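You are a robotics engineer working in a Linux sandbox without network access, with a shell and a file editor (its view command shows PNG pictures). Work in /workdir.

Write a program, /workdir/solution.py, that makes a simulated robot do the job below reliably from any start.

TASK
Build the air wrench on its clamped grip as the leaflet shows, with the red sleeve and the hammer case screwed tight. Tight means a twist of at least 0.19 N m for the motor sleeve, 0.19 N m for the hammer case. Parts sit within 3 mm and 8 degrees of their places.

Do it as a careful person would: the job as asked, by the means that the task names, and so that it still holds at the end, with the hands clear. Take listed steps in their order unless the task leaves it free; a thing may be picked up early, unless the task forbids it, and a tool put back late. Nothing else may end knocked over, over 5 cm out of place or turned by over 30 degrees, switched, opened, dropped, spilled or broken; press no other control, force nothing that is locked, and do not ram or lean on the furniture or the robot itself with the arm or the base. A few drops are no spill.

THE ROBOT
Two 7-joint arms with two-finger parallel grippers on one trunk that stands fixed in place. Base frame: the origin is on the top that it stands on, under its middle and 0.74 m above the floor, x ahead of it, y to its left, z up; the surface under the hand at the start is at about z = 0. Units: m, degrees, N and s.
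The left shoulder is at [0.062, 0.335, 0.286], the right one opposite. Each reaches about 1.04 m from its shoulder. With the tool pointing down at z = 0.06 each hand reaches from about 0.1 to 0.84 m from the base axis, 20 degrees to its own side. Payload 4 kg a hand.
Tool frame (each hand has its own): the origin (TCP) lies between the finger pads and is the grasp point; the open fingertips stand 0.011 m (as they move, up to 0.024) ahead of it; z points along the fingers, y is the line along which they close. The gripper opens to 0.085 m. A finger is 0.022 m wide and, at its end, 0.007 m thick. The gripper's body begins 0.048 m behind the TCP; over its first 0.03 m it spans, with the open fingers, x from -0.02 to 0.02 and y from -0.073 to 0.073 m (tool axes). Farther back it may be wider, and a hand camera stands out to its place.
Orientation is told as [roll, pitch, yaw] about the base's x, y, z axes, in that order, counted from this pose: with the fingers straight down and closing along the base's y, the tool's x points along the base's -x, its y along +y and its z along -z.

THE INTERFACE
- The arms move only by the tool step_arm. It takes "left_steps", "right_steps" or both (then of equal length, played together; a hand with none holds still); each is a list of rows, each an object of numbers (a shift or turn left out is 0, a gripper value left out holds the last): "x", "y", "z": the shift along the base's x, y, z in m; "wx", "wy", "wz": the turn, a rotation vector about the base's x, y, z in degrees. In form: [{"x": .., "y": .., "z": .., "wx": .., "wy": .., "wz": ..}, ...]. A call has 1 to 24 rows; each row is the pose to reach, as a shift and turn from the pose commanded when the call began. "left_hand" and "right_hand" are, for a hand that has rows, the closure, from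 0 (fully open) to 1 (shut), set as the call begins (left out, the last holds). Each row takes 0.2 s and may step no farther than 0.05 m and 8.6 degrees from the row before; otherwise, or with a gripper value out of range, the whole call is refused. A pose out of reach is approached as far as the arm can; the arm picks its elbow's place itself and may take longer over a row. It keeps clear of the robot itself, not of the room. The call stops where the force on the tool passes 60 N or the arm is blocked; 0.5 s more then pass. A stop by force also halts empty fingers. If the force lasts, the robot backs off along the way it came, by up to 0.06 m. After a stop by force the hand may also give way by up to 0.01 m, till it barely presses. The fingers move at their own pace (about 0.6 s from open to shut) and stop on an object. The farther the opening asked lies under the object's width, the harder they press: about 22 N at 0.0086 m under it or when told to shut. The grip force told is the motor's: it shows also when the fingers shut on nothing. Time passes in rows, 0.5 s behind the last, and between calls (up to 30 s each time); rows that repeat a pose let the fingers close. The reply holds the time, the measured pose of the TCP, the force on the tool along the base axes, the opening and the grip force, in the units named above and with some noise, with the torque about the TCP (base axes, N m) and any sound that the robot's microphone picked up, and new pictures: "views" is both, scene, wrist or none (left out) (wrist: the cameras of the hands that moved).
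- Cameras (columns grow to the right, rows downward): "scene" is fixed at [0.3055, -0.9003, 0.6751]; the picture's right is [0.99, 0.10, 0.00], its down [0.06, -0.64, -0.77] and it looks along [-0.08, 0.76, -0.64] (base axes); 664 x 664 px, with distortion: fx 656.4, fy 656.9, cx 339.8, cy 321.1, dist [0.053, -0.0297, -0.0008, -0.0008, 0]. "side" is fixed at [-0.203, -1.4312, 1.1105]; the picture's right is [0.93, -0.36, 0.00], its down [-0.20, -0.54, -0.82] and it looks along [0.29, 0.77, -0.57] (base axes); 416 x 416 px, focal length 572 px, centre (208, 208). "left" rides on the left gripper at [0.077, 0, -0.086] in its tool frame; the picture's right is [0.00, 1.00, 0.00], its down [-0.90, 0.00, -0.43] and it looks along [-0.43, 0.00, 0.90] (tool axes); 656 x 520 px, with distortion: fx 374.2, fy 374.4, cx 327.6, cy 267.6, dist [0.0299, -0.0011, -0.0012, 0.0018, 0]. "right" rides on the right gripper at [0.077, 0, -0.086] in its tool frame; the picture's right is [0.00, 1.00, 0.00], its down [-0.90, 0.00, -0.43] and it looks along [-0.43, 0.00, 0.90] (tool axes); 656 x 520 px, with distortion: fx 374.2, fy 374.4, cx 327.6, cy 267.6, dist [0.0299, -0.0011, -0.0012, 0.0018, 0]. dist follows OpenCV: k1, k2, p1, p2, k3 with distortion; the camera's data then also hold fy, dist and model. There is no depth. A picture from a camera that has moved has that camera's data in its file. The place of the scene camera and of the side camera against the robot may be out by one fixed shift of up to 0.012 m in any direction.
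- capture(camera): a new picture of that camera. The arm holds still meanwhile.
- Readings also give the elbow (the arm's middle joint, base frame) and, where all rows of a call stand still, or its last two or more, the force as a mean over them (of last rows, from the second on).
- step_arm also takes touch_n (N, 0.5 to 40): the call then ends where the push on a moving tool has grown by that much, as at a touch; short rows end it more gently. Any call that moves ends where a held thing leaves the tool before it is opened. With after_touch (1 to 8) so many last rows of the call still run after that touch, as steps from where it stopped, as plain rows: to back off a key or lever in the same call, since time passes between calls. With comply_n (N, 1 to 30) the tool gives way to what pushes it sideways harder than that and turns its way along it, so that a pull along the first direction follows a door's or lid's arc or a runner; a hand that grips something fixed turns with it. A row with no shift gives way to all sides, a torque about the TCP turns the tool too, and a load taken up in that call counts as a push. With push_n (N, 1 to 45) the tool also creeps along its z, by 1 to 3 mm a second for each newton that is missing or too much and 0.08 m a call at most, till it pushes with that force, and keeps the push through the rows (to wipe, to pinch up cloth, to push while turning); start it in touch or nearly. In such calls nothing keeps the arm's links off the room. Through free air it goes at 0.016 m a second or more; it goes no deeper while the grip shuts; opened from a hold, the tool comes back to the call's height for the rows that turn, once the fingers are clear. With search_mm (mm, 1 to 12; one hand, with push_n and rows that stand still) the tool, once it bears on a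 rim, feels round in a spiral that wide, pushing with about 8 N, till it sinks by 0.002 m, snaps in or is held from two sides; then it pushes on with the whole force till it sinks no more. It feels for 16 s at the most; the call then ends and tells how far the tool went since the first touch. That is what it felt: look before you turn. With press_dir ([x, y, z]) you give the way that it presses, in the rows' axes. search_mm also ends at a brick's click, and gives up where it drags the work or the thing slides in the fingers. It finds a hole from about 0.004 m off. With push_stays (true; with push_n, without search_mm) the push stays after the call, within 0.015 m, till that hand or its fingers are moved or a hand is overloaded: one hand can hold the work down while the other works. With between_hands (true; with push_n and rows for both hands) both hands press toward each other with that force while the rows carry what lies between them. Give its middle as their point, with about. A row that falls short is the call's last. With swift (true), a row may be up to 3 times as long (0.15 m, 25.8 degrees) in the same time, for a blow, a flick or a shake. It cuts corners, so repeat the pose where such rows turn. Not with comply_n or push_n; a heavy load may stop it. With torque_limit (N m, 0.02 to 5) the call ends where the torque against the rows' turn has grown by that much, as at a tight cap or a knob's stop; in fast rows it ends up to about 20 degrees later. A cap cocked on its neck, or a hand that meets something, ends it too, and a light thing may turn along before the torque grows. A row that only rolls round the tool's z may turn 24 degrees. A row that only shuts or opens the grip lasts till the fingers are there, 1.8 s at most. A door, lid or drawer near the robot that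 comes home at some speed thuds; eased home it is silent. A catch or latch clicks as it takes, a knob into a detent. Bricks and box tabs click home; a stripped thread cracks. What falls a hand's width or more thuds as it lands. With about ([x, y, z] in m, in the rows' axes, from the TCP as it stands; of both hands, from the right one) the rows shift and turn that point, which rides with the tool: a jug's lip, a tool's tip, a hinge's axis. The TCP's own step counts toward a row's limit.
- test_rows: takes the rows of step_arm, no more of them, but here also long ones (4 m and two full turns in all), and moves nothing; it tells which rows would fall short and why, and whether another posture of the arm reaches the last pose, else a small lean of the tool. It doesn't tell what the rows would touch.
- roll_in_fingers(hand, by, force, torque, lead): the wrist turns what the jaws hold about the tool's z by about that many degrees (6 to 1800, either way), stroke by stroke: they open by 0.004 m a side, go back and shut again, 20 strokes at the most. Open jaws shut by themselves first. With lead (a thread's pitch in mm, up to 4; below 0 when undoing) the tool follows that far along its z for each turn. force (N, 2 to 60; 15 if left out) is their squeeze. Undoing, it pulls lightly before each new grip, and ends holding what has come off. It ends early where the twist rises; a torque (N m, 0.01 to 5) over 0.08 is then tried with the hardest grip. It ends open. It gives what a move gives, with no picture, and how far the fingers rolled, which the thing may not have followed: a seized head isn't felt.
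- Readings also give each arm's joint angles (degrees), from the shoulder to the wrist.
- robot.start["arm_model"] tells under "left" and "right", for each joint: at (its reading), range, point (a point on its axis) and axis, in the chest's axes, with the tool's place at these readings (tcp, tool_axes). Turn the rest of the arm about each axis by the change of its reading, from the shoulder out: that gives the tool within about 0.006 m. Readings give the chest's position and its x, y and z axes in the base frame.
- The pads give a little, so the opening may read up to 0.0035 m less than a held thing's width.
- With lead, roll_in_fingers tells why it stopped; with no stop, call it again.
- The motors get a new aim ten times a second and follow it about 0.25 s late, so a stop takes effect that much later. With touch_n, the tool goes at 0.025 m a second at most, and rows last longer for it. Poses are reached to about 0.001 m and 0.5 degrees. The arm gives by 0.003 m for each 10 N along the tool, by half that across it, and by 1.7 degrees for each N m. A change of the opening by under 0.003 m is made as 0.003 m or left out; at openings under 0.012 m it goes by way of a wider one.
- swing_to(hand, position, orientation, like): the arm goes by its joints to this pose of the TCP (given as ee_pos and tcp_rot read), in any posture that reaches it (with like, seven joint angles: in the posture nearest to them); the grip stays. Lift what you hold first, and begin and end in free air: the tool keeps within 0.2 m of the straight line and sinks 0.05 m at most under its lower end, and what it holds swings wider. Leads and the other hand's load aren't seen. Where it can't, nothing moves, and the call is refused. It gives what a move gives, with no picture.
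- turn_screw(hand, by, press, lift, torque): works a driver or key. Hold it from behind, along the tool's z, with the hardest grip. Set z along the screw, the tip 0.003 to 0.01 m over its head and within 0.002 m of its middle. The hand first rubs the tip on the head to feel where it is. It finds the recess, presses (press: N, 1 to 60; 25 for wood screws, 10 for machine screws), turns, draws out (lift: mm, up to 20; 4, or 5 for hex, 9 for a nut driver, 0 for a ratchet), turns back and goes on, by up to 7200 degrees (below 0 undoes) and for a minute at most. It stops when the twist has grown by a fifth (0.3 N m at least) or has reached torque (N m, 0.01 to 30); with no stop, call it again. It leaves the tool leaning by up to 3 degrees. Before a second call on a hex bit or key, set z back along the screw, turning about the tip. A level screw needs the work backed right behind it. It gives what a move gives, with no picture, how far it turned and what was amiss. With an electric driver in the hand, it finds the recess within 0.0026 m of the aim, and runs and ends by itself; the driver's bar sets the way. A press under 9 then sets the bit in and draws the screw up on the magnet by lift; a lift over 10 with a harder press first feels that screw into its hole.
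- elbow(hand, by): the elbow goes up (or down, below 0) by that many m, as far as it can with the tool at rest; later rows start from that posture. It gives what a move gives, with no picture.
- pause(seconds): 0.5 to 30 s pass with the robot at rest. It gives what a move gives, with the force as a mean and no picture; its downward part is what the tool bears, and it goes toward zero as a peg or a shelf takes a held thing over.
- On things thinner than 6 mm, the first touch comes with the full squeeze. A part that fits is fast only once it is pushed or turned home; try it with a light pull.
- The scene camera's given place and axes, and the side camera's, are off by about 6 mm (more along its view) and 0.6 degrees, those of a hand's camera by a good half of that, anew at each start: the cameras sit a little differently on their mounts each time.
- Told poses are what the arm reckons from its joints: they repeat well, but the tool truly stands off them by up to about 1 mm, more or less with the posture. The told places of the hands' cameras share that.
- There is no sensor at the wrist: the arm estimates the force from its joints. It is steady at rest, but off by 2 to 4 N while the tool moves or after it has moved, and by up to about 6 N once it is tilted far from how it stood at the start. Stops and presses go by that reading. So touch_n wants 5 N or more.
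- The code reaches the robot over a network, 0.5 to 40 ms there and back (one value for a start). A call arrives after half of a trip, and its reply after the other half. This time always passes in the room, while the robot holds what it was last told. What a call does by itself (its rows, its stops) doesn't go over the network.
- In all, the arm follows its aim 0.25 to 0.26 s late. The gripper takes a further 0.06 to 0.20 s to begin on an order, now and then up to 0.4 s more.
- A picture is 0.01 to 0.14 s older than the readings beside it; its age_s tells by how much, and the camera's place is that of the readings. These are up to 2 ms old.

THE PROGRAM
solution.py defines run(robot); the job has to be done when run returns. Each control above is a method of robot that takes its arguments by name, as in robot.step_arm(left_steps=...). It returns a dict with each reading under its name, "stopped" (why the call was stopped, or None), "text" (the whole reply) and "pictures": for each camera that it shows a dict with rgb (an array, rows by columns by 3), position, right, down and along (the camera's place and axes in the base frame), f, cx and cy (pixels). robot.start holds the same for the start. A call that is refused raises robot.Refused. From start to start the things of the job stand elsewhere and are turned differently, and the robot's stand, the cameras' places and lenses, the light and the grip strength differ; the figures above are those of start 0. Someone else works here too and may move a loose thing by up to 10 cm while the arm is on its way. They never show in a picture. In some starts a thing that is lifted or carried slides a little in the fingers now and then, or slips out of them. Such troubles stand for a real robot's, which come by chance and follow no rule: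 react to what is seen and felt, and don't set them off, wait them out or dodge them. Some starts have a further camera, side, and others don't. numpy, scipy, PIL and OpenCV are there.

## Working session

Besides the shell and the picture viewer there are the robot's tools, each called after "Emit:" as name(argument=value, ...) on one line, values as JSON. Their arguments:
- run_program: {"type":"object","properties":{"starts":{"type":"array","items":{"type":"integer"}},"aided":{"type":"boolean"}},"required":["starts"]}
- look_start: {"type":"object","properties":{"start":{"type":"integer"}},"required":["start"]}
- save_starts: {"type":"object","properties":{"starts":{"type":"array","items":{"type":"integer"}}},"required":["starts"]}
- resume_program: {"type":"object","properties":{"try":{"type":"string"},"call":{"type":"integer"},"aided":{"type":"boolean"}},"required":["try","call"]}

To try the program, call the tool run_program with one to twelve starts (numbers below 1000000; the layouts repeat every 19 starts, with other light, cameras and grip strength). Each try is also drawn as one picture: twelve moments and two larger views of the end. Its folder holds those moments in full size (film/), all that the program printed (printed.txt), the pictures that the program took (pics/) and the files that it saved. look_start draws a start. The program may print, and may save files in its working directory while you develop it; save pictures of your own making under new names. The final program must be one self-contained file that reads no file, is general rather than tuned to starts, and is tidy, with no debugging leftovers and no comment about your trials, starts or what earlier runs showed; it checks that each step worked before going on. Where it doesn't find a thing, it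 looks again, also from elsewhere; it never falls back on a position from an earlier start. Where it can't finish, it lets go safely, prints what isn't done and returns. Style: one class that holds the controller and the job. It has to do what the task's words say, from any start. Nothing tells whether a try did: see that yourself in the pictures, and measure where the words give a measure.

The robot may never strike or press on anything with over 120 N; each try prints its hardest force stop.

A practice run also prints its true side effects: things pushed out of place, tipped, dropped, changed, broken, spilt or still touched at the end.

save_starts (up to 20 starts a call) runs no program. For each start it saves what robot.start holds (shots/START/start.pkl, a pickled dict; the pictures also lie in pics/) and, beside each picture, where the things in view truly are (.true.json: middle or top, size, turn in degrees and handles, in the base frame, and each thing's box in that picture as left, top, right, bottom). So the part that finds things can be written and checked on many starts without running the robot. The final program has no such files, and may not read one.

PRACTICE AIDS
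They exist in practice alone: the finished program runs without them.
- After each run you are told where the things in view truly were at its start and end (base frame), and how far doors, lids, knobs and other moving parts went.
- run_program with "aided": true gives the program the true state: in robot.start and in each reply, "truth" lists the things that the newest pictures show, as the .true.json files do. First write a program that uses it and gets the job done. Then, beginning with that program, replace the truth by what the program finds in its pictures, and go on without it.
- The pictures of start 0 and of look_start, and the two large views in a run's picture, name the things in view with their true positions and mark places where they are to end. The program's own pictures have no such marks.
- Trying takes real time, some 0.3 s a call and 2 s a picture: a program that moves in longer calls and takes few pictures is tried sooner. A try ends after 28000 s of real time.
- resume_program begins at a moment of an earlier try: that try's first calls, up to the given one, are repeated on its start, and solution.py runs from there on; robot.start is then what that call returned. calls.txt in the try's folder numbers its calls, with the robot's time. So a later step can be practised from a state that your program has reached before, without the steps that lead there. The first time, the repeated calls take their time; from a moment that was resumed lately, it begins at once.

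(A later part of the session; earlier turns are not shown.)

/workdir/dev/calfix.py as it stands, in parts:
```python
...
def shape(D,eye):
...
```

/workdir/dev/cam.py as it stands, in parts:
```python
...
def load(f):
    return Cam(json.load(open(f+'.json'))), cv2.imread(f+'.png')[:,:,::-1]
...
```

View /workdir/my/a.png

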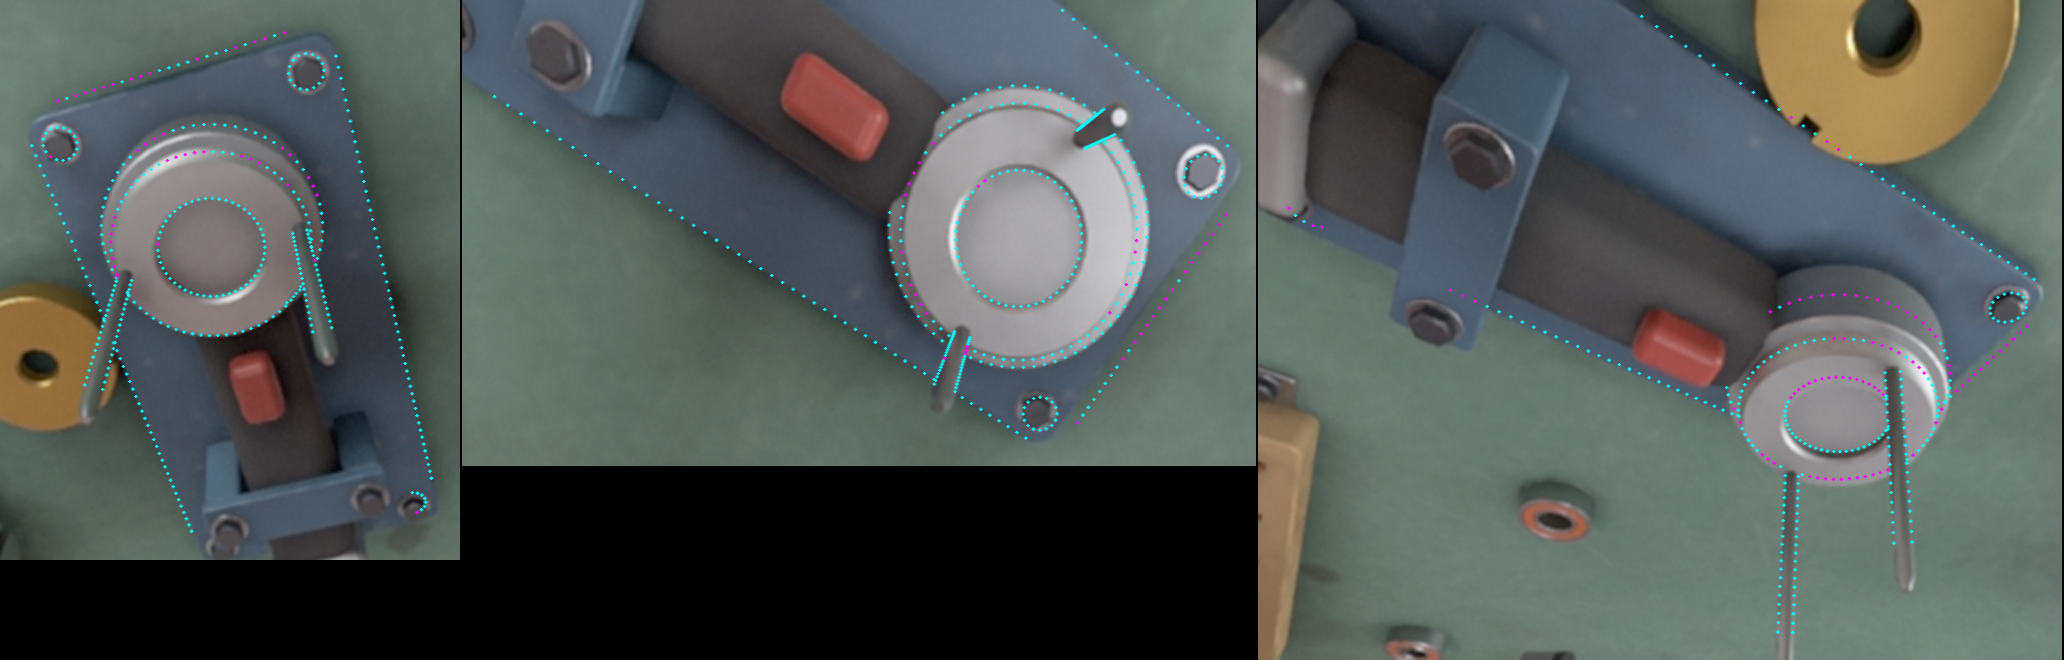

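```bash
cd /workdir; ls; ls dev my | head -100; wc -l dev/*.py
```

```text
dev
my
pics
runs
shots
solution.py
start0
dev:
__pycache__
calfix.py
cam.py
core0.py
eng.py
kin.py
mont.py
rb.py
rect.py
survey0.py

my:
a.png
b.png
leaf.png
leafz.png
scenes0.png
scenes1.png
scenes2.png
   35 dev/calfix.py
   24 dev/cam.py
   49 dev/core0.py
   87 dev/eng.py
   41 dev/kin.py
   15 dev/mont.py
   27 dev/rb.py
   19 dev/rect.py
   32 dev/survey0.py
  329 total
```

```bash
cd /workdir/dev; cat cam.py kin.py core0.py survey0.py
```

```text
import numpy as np, cv2, json
class Cam:
    def __init__(s,d):
        s.p=np.array(d['position'],float)
        R=np.array([d['right'],d['down'],d['along']],float)
        u,_,vt=np.linalg.svd(R); s.R=u@vt
        s.K=np.array([[d['f'],0,d['cx']],[0,d.get('fy',d['f']),d['cy']],[0,0,1.]])
        s.dist=np.array(d.get('dist',[0]*5),float)
    def ray(s,uv):
        uv=np.array(uv,float).reshape(-1,1,2)
        n=cv2.undistortPoints(uv,s.K,s.dist).reshape(-1,2)
        return np.c_[n,np.ones(len(n))]@s.R
    def onz(s,uv,z=0):
        r=s.ray(uv); return s.p+r*((z-s.p[2])/r[:,2])[:,None]
    def proj(s,P):
        P=np.array(P,float).reshape(-1,3); q=(P-s.p)@s.R.T
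        return cv2.projectPoints(q,np.zeros(3),np.zeros(3),s.K,s.dist)[0].reshape(-1,2)
def load(f):
    return Cam(json.load(open(f+'.json'))), cv2.imread(f+'.png')[:,:,::-1]
def tri(cs,uvs):
    A=np.zeros((3,3));b=np.zeros(3)
    for c,uv in zip(cs,uvs):
        r=c.ray(uv)[0]; r/=np.linalg.norm(r); M=np.eye(3)-np.outer(r,r); A+=M; b+=M@c.p
    return np.linalg.solve(A,b)
import numpy as np, math
from scipy.spatial.transform import Rotation as Rot
DOWN=np.diag([-1.,1,-1]); X,Y,Z=np.eye(3)
def turn(axis,deg):
    return Rot.from_rotvec(np.multiply.outer(np.radians(deg),axis)).as_matrix()
def unit(v): return v/np.linalg.norm(v,axis=-1,keepdims=True)
class Kin:
    def __init__(s,start,hand):
        m=start['arm_model'][hand]
        s.at=np.array(m['at']); s.range=np.array(m['range']); s.axis=unit(np.array(m['axis']))
        c=np.array(start['chest position'])
        s.point=np.vstack([m['point'],m['tcp']])+c; s.tool=np.array(m['tool_axes']).T
        P,A,R=s.fk(np.zeros((1,7))); s.P0=P[0]; s.sign=np.round(A[0].sum(1)); s.R0=R[0]
        s.sh=np.r_[s.P0[0,:2],s.P0[1,2]]; s.L=np.diff(s.P0[[1,3,5,7],2])
    def fk(s,q):
        R=np.tile(np.eye(3),(len(q),1,1)); P=[np.tile(s.point[0],(len(q),1))]; A=[]
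        for j in range(7):
            A.append(R@s.axis[j]); R=R@turn(s.axis[j],q[:,j]-s.at[j]); P.append(P[-1]+R@(s.point[j+1]-s.point[j]))
        return np.stack(P,1),np.stack(A,1),R@s.tool
    def ik(s,p,R,sw):
        sw=np.radians(np.atleast_1d(sw)); a,b,c=s.L
        w=p-c*R[:,2]-s.sh; d=np.linalg.norm(w); u=w/d
        d=np.clip(d,a-b+.01,a+b-.002)
        al=(a*a-b*b+d*d)/(2*d); up=unit(Z-u*u[2]); side=np.cross(up,u)
        e=al*u+math.sqrt(a*a-al*al)*(np.outer(np.cos(sw),up)+np.outer(np.sin(sw),side))
        ua=e/a; fa=unit(d*u-e); n=unit(np.cross(ua,fa))
        def zyz(M,flip):
            t=np.degrees(np.c_[np.arctan2(M[:,1,2],M[:,0,2]),np.arccos(np.clip(M[:,2,2],-1,1)),np.arctan2(M[:,2,1],-M[:,2,0])])
            f=flip(t); t[f]=t[f]*[1,-1,1]+[180,0,180]; return t
        wrap=lambda t:(t+180)%360-180
        q=np.zeros((len(sw),7))
        q[:,:3]=zyz(np.stack([np.cross(n,ua),n,ua],2),lambda t:abs(t[:,2])>110)
        q[:,3]=np.degrees(np.arccos((ua*fa).sum(1)))
        q[:,4:]=zyz(np.stack([np.cross(n,fa),n,fa],1)@R@s.R0.T,lambda t:abs(t[:,0])>120)
        q=wrap(q*s.sign)
        for _ in range(3):
            P,A,T=s.fk(q)
            J=np.concatenate([np.cross(A,P[:,7:]-P[:,:7]),A*0.3],2).transpose(0,2,1)
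            err=np.c_[p-P[:,7],0.3*Rot.from_matrix(R@T.transpose(0,2,1)).as_rotvec()]
            q+=np.degrees(J.transpose(0,2,1)@np.linalg.solve(J@J.transpose(0,2,1)+1e-4*np.eye(6),err[...,None]))[...,0]
        return wrap(q),np.linalg.norm(err,axis=1)
import numpy as np, math, pickle, time
from scipy.spatial.transform import Rotation as Rot
from kin import *
def frame(p,R=np.eye(3)):
    T=np.eye(4); T[:3,:3]=R; T[:3,3]=p; return T
def rv(R): return Rot.from_matrix(R).as_rotvec(degrees=True)
class Core:
    def __init__(s,robot):
        s.robot=robot; s.state=robot.start; s.K={h:Kin(robot.start,h) for h in('left','right')}
        s.aim={h:s.pose(h) for h in s.K}; s.views=[]
    def pose(s,h):
        return frame(s.state[h+'_ee_pos'],Rot.from_euler('xyz',s.state[h+'_tcp_rot'],degrees=True).as_matrix()@DOWN)
    def q(s,h): return np.array(s.state[h+'_joint angles'])
    def follow(s,h,Ts,**kw):
        for i in range(0,len(Ts),18):
            A=s.aim[h]
            rows=[dict(zip(('x','y','z','wx','wy','wz'),map(float,np.r_[T[:3,3]-A[:3,3],rv(T[:3,:3]@A[:3,:3].T)]))) for T in Ts[i:i+18]]
            s.state=s.robot.step_arm(**{h+'_steps':rows},**kw); s.aim[h]=Ts[i:i+18][-1]
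            if s.state['stopped'] or np.linalg.norm(s.pose(h)[:3,3]-s.aim[h][:3,3])>0.004:
                print('STOP',s.state['stopped'],s.state['text'][-300:]); s.aim[h]=s.pose(h); return False
        return True
    def line(s,A,B,step=0.048,rstep=8.4):
        d=B[:3,3]-A[:3,3]; w=rv(B[:3,:3]@A[:3,:3].T)
        n=max(1,math.ceil(np.linalg.norm(d)/step),math.ceil(np.linalg.norm(w)/rstep))
        return [frame(A[:3,3]+d*k/n,Rot.from_rotvec(w*k/n,degrees=True).as_matrix()@A[:3,:3]) for k in range(1,n+1)]
    def move(s,h,T,hold=0,**kw): return s.follow(h,s.line(s.aim[h],T)+[T]*hold,**kw)
    def roll(s,h,deg):
        n=math.ceil(abs(deg)/160)
        for _ in range(n):
            m=math.ceil(abs(deg/n)/12); A=s.aim[h]
            s.follow(h,[A@frame([0,0,0],turn(Z,deg/n*k/m)) for k in range(1,m+1)])
    def travel(s,h,T):
        k=s.K[h]; q1=k.ik(T[:3,3],T[:3,:3],0)[0][0]; q0=s.q(h); t=s.state['time']
        if abs(q0[2])>40:
            A=s.aim[h]; q=k.ik(A[:3,3],A[:3,:3],0)[0][0]
            if abs(q[6]-q0[6])<90: s.state=s.robot.swing_to(hand=h,position=A[:3,3].tolist(),orientation=Rot.from_matrix(A[:3,:3]@DOWN).as_euler('xyz',degrees=True).tolist(),like=q.tolist()); q0=s.q(h)
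        if abs(q1[6]-q0[6])>60:
            s.roll(h,(q1[6]-q0[6])*k.sign[6]); qq=s.q(h); print('  roll',q0.round(),qq.round()); q0=qq
        u=np.linspace(0,1,200)[:,None]; P,_,R=k.fk(q0+u*(q1-q0))
        d=np.maximum(np.linalg.norm(np.diff(P[:,7],axis=0),axis=1)/0.044,np.linalg.norm(rv(R[1:]@R[:-1].transpose(0,2,1)),axis=1)/7.6).cumsum()
        n=math.ceil(d[-1]); idx=np.searchsorted(d,d[-1]*np.arange(1,n)/n)
        Ts=[]; A=s.aim[h]
        for B in [frame(P[i,7],R[i]) for i in idx]+[T]: Ts+=s.line(A,B,0.0495,8.55); A=B
        s.follow(h,Ts+[T]); print(h,q1.round(),(s.q(h)-q1).round(),round(s.state['time']-t,1))
        if np.linalg.norm(k.fk(q1[None])[0][0,3]-s.state[h+'_elbow'])>0.05:
            s.state=s.robot.swing_to(hand=h,position=T[:3,3].tolist(),orientation=Rot.from_matrix(T[:3,:3]@DOWN).as_euler('xyz',degrees=True).tolist(),like=q1.tolist()); print('  fix',round(s.state['time']-t,1))
    def look(s,h,tag):
        r=s.robot.capture(camera=h); p=dict(r['pictures'][h]); s.state={**s.state,**r}
        p.update(hand=h,tag=tag,tool=s.pose(h),width=s.state[h+'_gripper_width'],q=s.q(h)); s.views.append(p)
import sys, os, time, io, contextlib
sys.path.insert(0,'/workdir/dev')
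from core0 import *
def run(robot):
    with open('log.txt','w') as f, contextlib.redirect_stdout(f): go(robot)
def go(robot):
    c=Core(robot); t0=time.time()
    v=sorted([t['centre'] for t in robot.start['truth'] if t['name']=='vane'],key=lambda c:c[1])[0]
    F=np.array([v[0]-0.118,v[1]-0.163,0])
    def station(h,x,y):
        sg=1 if h=='left' else -1
        R=turn(Y,-17 if x>0.4 else 0)@turn(Z,180)@DOWN
        c.travel(h,frame(np.array([x,y,0.40])-R@[0.077,0,-0.086],R)); c.look(h,'survey')
    def calib(h):
        sg=1 if h=='left' else -1
        d=F[:2]-c.K[h].sh[:2]; az=math.degrees(math.atan2(d[1],d[0]))
        c.travel(h,frame(F+[0,0,0.25],turn(Z,az+180-sg*110)@DOWN)); c.look(h,'cal')
        c.move(h,frame(F+[0,0,0.13],c.aim[h][:3,:3]),1); c.look(h,'cal')
        for k in range(2):
            c.roll(h,-sg*110); c.move(h,c.aim[h]); c.look(h,'cal')
        R=c.aim[h][:3,:3]; c.move(h,frame(F+[0,0,0.13]-0.06*R[:,0],R),1,**{h+'_hand':0.7}); c.look(h,'cal')
        R=R@turn(Y,-30); c.move(h,frame(F+[0,0,0.07]-0.08*R[:,2],R),1,**{h+'_hand':0.0}); c.look(h,'cal')
        c.move(h,frame(c.aim[h][:3,3]+[0,0,0.14],R))
    station('left',0.49,0.26) if robot.start['right_ee_pos'][1]<-0.1 else None
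    station('right',0.49,-0.42)
    station('left',0.49,0.26) if robot.start['right_ee_pos'][1]>=-0.1 else None
    for x,y in((0.49,0.03),(0.33,0.03)): station('left',x,y)
    calib('left'); station('left',0.33,0.26)
    for x,y in((0.49,-0.2),(0.33,-0.2)): station('right',x,y)
    calib('right'); station('right',0.33,-0.42)
    pickle.dump(dict(views=c.views,truth=robot.start['truth'],F=F),open('views.pkl','wb'))
    print(time.time()-t0)
```

```bash
cd /workdir/dev; cat eng.py calfix.py rect.py mont.py
```

```text
import numpy as np, cv2, math, pickle
from types import SimpleNamespace as NS
from scipy.spatial.transform import Rotation as Rot
from kin import turn,unit,X,Y,Z,DOWN
np.set_printoptions(precision=3,suppress=True,linewidth=170)
def frame(p=(0,0,0),R=np.eye(3)):
    T=np.eye(4); T[:3,:3]=R; T[:3,3]=p; return T
def apply(T,P): return P@T[:3,:3].T+T[:3,3]
inv=np.linalg.inv
def nudge(x): return frame(x[:3],Rot.from_rotvec(x[3:6]).as_matrix())
def mkview(p):
    u,_,vt=np.linalg.svd(np.c_[p['right'],p['down'],p['along']])
    return NS(hand=p.get('hand'),rgb=p['rgb'],told=frame(p['position'],u@vt),f=np.array([p['f'],p.get('fy',p['f'])]),c=np.array([p['cx'],p['cy']]),dist=np.array(p['dist']),tool=p.get('tool'),width=p.get('width',0.085),tag=p.get('tag'),q=p.get('q'))
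def pixels(v,Q):
    n=Q[...,:2]/np.maximum(Q[...,2:],1e-3); x,y=n[...,0],n[...,1]; r=np.minimum(x*x+y*y,3); k1,k2,p1,p2,k3=v.dist
    g=1+r*(k1+r*(k2+r*k3))
    return np.stack([x*g+2*p1*x*y+p2*(r+2*x*x),y*g+p1*(r+2*y*y)+2*p2*x*y],-1)*v.f+v.c
def sample(img,uv,mode=cv2.INTER_LINEAR):
    uv=uv.astype(np.float32); return cv2.remap(img,uv[...,0],uv[...,1],mode)
def hidden(tubes,P,eye,eps=0.0003):
    if not len(tubes): return np.zeros(len(P),bool)
    ro,z0,z1,ri,cx,cy=np.array(tubes).T
    d=eye-P; dz=np.where(abs(d[:,2:])<1e-9,1e-9,d[:,2:])
    a,b=(z0+eps-P[:,2:])/dz,(z1-eps-P[:,2:])/dz
    lo,hi=np.maximum(np.minimum(a,b),0),np.minimum(np.maximum(a,b),1)
    px,py=P[:,:1]-cx,P[:,1:2]-cy
    rad=lambda t:np.hypot(px+t*d[:,:1],py+t*d[:,1:2])
    mid=np.clip(-(px*d[:,:1]+py*d[:,1:2])/((d[:,:2]**2).sum(1,keepdims=True)+1e-12),lo,hi)
    return ((lo<hi)&(rad(mid)<ro-eps)&((ri==0)|(np.maximum(rad(lo),rad(hi))>ri+eps))).any(1)
def circle(r,z,cx=0,cy=0,n=None):
    n=n or max(12,int(r*3000)); a=(np.arange(n)+.5)*2*np.pi/n; c,s=np.cos(a),np.sin(a)
    return np.c_[cx+r*c,cy+r*s,0*a+z,-s,c,0*a]
def segment(a,b,n=None):
    a,b=np.array(a,float),np.array(b,float); n=n or max(2,int(np.linalg.norm(b-a)*500))
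    return np.c_[a+np.outer((np.arange(n)+.5)/n,b-a),np.tile(unit(b-a),(n,1))]
def flanks(t,eye,n=None):
    r,z0,z1,_,cx,cy=t; d=eye[:2]-[cx,cy]; D=np.linalg.norm(d); a=math.atan2(d[1],d[0]); b=math.acos(min(1,r/D))
    return np.vstack([segment([cx+r*math.cos(a+s*b),cy+r*math.sin(a+s*b),z0],[cx+r*math.cos(a+s*b),cy+r*math.sin(a+s*b),z1],n) for s in(-1,1)])
def measure(v,uv,nr,reach):
    s=np.arange(-reach-1,reach+1.01,0.5)
    if not hasattr(v,'soft'): v.soft=cv2.GaussianBlur(v.rgb.astype(np.float32),(0,0),0.6)
    t=nr[:,::-1]*[1,-1]
    pr=sum(sample(v.soft,(uv+k*t)[:,None]+s[None,:,None]*nr[:,None]) for k in(-1,0,1))/3
    g=np.linalg.norm(pr[:,2:]-pr[:,:-2],axis=2); s=s[1:-1]
    rel=g/(pr[:,1:-1].mean(2)+25)
    peak=(g[:,1:-1]>=g[:,2:])&(g[:,1:-1]>g[:,:-2])
    sc=peak*np.sqrt(rel[:,1:-1])*np.exp(-(s[1:-1]/reach)**2)
    k=sc.argmax(1)+1; i=np.arange(len(k)); a,b,c=g[i,k-1],g[i,k],g[i,k+1]
    off=s[k]+0.25*(a-c)/np.minimum(a-2*b+c,-1e-6)
    return np.where(sc.max(1)>0,off,0),np.clip(rel[i,k]/0.08,0,1)*(sc.max(1)>0)
def tip(w): return 0.0109+0.94*(math.sqrt(0.05715**2-(w/2-0.0049)**2)-0.043)
def boxpts(lo,hi): return np.array([[x,y,z] for x in(lo[0],hi[0]) for y in(lo[1],hi[1]) for z in(lo[2],hi[2])])
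def fingers(w):
    t=tip(w); h=w/2; o=[]
    for s in(1,-1):
        o+=[boxpts((-.011,h,t-.038),(.011,h+.0075,t))*[1,s,1],boxpts((-.011,h,t-.045),(.011,h+.0135,t-.007))*[1,s,1],
            np.vstack([boxpts((-.015,h+.005,t-.052),(.015,h+.032,t-.042)),boxpts((-.02,.005,-.09),(.02,.072,-.07))])*[1,s,1]]
    return o+[boxpts((-.02,-.042,-.08),(.02,.042,-.048))]
def freemask(v,cam,grow=4):
    m=np.full(v.rgb.shape[:2],255,np.uint8); T=inv(cam)@v.tool
    for B in fingers(v.width):
        cv2.fillConvexPoly(m,cv2.convexHull(pixels(v,apply(T,B)).clip(-3000,3000).astype(np.int32)),0)
    return cv2.erode(m,np.ones((2*grow+1,)*2,np.uint8),borderValue=0)
def draw(v,uv,w,box=None,s=3):
    if box is None: box=np.r_[uv.min(0)-15,uv.max(0)+15].astype(int).clip(0,[655,519,655,519])
    im=cv2.resize((255*(v.rgb[box[1]:box[3],box[0]:box[2]]/255.)**0.7).astype(np.uint8),None,fx=s,fy=s,interpolation=cv2.INTER_CUBIC)
    for p,k in zip((uv-box[:2]+.5)*s-.5,w): cv2.circle(im,(int(p[0]*8),int(p[1]*8)),8,(0,255,255) if k>0.4 else (255,0,255),-1,cv2.LINE_AA,3)
    return im
def solve(views,model,x,scale,reaches,prior=None):
    "model(x,v)->(cam 4x4, world samples Nx6, ok); dev version with any parameters"
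    x=x.copy()
    for reach in reaches:
        J,r,w,out=[],[],[],[]
        for v in views:
            cam,S,ok=model(x,v,True)
            def px(x):
                cam,S,_=model(x,v,False); return pixels(v,apply(inv(cam),S[:,:3]))
            uv=px(x); t=unit(pixels(v,apply(inv(cam),S[:,:3]+1e-4*S[:,3:]))-uv); nr=t[:,::-1]*[1,-1]
            if ok.sum()<3: continue
            off,st=measure(v,uv[ok],nr[ok],reach)
            J.append(np.stack([((px(x+scale*e*.1)-uv)*nr).sum(1)[ok]*10 if scale@e else 0*off for e in np.eye(len(x))],1)); r.append(off); w.append(st); out.append((v,uv[ok],off,st,np.where(ok)[0]))
        J,r,w=np.vstack(J),np.concatenate(r),np.concatenate(w); d=np.zeros(len(x))
        for _ in range(5):
            W=w/(1+((r-J@d)/(0.25*reach))**2)
            d=np.linalg.solve(J.T@(J*W[:,None])+1e-3*np.eye(len(x)),J.T@(W*r))
        x+=d*scale
    return x,out
from eng import *
import sys
names='pz x0 x1 hy bx0 bx1 by br bz baser basez bossr bossz pockr floorr floorz dy dr dz'.split()
D0=np.array([6,-46,138,46,-36,131,37,5.8,7.5,32,26,27.5,37,15.5,14.5,33,23.7,2,100])*1e-3
def shape(D,eye):
    d=NS(**dict(zip(names,D)))
    tubes=[(d.baser,0,d.basez,0,0,0),(d.bossr,0,d.floorz,0,0,0),(d.bossr,d.floorz,d.bossz,d.pockr,0,0)]+[(d.dr,d.bossz,d.dz,0,0,s*d.dy) for s in(1,-1)]
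    tubes+=[(.016,0,.034,0,x,0) for x in np.arange(.04,.15,.012)]+[(.012,0,.04,0,.11,y) for y in(-.024,0,.024)]
    E=[circle(d.baser,d.basez,n=70),circle(d.bossr,d.bossz,n=70),circle(d.pockr,d.bossz,n=50)]
    E+=[circle(d.br,d.bz,x,s*d.by,16) for x in(d.bx0,d.bx1) for s in(1,-1)]
    E+=[segment([-.035,s*d.hy,d.pz],[.125,s*d.hy,d.pz],50) for s in(1,-1)]+[segment([d.x0,-.035,d.pz],[d.x0,.035,d.pz],25)]
    E+=[flanks((d.dr,d.bossz+.003,d.dz-.006,0,0,s*d.dy),eye,20) for s in(1,-1)]
    return tubes,E
def model(x,v,full):
    cam=v.told@nudge(x[4:10]); T=frame([x[0],x[1],x[2]],turn(Z,np.degrees(x[3])))
    eye=apply(inv(T),cam[:3,3]); tubes,E=shape(x[10:],eye); S=np.vstack(E); ok=None
    W=np.c_[apply(T,S[:,:3]),S[:,3:]@T[:3,:3].T]
    if full:
        ok=~hidden(tubes,S[:,:3],eye)&(sample(freemask(v,cam),pixels(v,apply(inv(cam),W[None,:,:3])),cv2.INTER_NEAREST)[0]>0)
    return cam,W,ok
if __name__=='__main__':
  from rect import save
  res=[]
  for st in map(int,sys.argv[1:]):
    d=pickle.load(open(f'../runs/009_start{st}/views.pkl','rb'))
    for h in('left','right'):
        V=[mkview(p) for p in d['views'] if p['tag']=='cal' and p['hand']==h]
        x=np.r_[d['F']+[0.003,0.0,0],np.radians(9),np.zeros(6),D0]
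        sc=np.r_[1e-3,1e-3,0,3e-3,[1e-3]*3,[3e-3]*3,np.zeros(len(D0))]
        x,o=solve(V,model,x,sc,[14,12,10,8,6,5])
        sc[10:]=1e-3; sc[10]=0
        x,o=solve(V,model,x,sc,[5,4,3,2,2,1.5,1.5])
        r=np.concatenate([a[2] for a in o]); print(st,h[0],((x[:3]-d['F'])*1e3).round(1),np.degrees(x[3]).round(2),(x[4:7]*1e3).round(1),np.degrees(x[7:10]).round(2),np.median(abs(r)).round(2)); res.append(x[10:]*1e3)
  print(dict(zip(names,np.median(res,0).round(2).tolist()))); print(np.std(res,0))
  save([draw(a[0],a[1],a[3],s=2) for a in (o[1],o[4],o[5])])
from cam import *
def rect(c,im,o,u,v,hw,hh,res=0.0002,grid=0.01):
    o,u,v=map(lambda a:np.array(a,float),(o,u,v))
    a,b=np.meshgrid(np.arange(-hw,hw,res),np.arange(hh,-hh,-res))
    P=o+a[...,None]*u+b[...,None]*v
    q=c.proj(P).reshape(*a.shape,2).astype(np.float32)
    out=cv2.remap(np.ascontiguousarray(im),q[...,0],q[...,1],cv2.INTER_CUBIC)
    out=(255*(out/255.)**0.6).astype(np.uint8)
    if grid:
        g=out.copy()
        for k in range(-int(hw/grid),int(hw/grid)+1):
            x=int(round((k*grid+hw)/res)); cv2.line(g,(x,0),(x,9999),(0,255,255) if k else (255,255,0),1); cv2.putText(out,str(round(k*grid*1000)),(x+1,10),0,0.33,(255,255,0))
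        for k in range(-int(hh/grid),int(hh/grid)+1):
            y=int(round((hh-k*grid)/res)); cv2.line(g,(0,y),(9999,y),(0,255,255) if k else (255,255,0),1); cv2.putText(out,str(round(k*grid*1000)),(1,y-1),0,0.33,(255,255,0))
        out=cv2.addWeighted(out,0.7,g,0.3,0)
    return out
def save(ims,f='../my/a.png'):
    h=max(i.shape[0] for i in ims)
    cv2.imwrite(f,np.hstack([np.pad(i,((0,h-i.shape[0]),(0,2),(0,0))) for i in ims])[:,:,::-1])
import sys,glob
from PIL import Image, ImageDraw
def mont(fs,out,crop=None,scale=1,n=4,lab=True):
    ims=[]
    for f in fs:
        im=Image.open(f).convert('RGB')
        if crop: im=im.crop(crop)
        if scale!=1: im=im.resize((int(im.width*scale),int(im.height*scale)),Image.LANCZOS)
        if lab: ImageDraw.Draw(im).text((3,3),f.split('/')[-1][:-4],fill=(255,255,0))
        ims.append(im)
    w=max(i.width for i in ims);h=max(i.height for i in ims); n=min(n,len(ims))
    W=Image.new('RGB',(w*n,h*((len(ims)+n-1)//n)))
    for k,im in enumerate(ims): W.paste(im,((k%n)*w,(k//n)*h))
    W.save(out)
def pics(run): return sorted(f for f in glob.glob(f'/workdir/runs/{run}*/pics/*.png') if '/000_' not in f)
```

View /workdir/my/leaf.png

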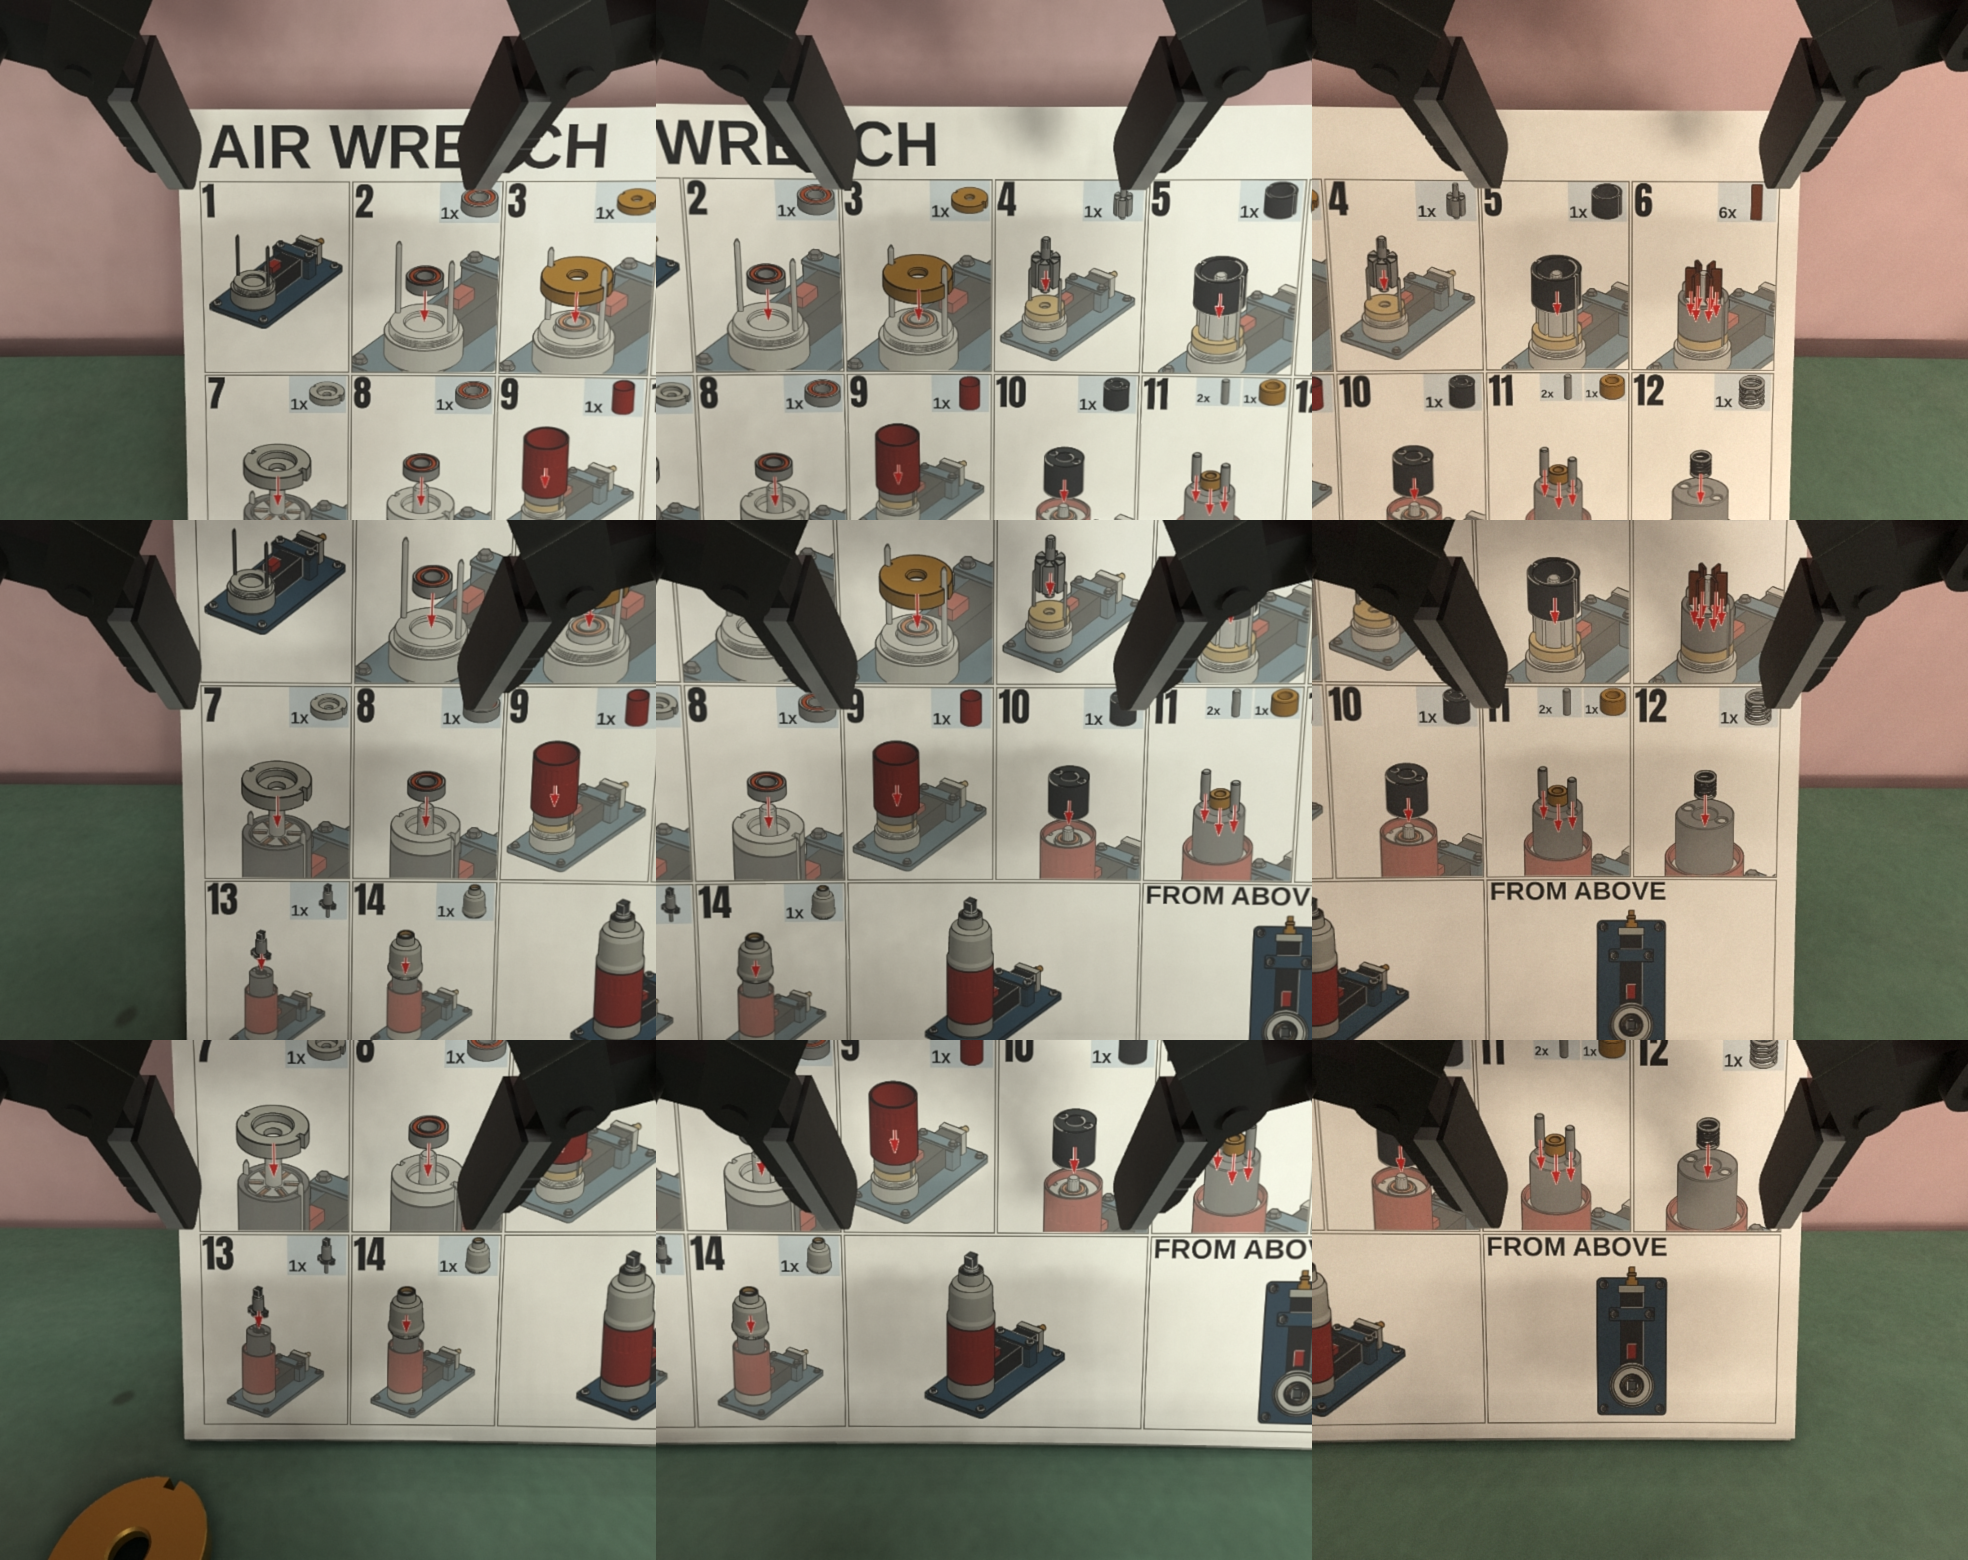

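View /workdir/start0/pics/000_scene.png

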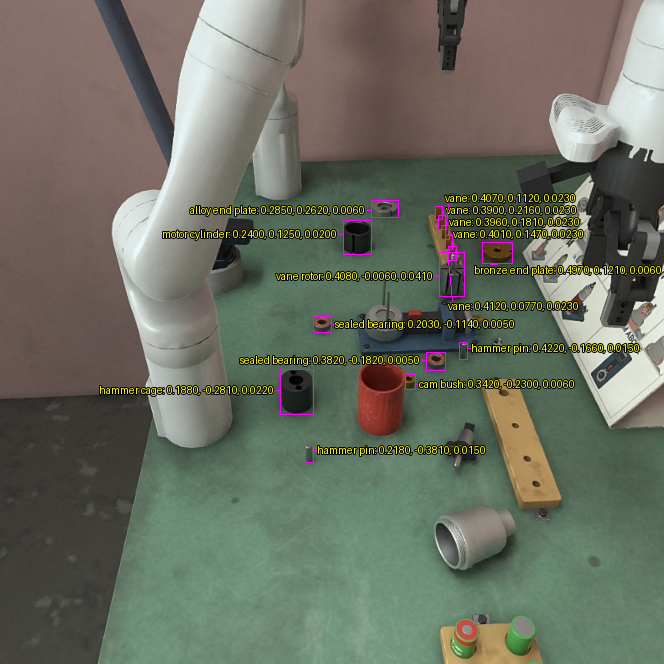

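```bash
cd /workdir/dev; cat > show.py <<'E'
import pickle,sys,numpy as np,cv2
def grid(ims,f='/workdir/my/a.png',n=4,s=1,g=0.75):
    ims=[cv2.resize(i,None,fx=s,fy=s,interpolation=cv2.INTER_AREA if s<1 else cv2.INTER_CUBIC) for i in ims]
    ims=[np.dstack([i]*3) if i.ndim==2 else i for i in ims]
    h=max(i.shape[0] for i in ims)+2;w=max(i.shape[1] for i in ims)+2; n=min(n,len(ims))
    W=np.zeros((h*((len(ims)+n-1)//n),w*n,3),np.uint8)
    for k,i in enumerate(ims): W[k//n*h:k//n*h+i.shape[0],k%n*w:k%n*w+i.shape[1]]=i
    cv2.imwrite(f,(255*(W[:,:,::-1]/255.)**g).astype(np.uint8))
if __name__=='__main__':
    d=pickle.load(open(f'../runs/009_start{sys.argv[1]}/views.pkl','rb'))
    grid([v['rgb'] for v in d['views'] if v['tag']==sys.argv[2]],s=0.7)
E
python3 show.py 3 survey
```

```text
(no output)
```

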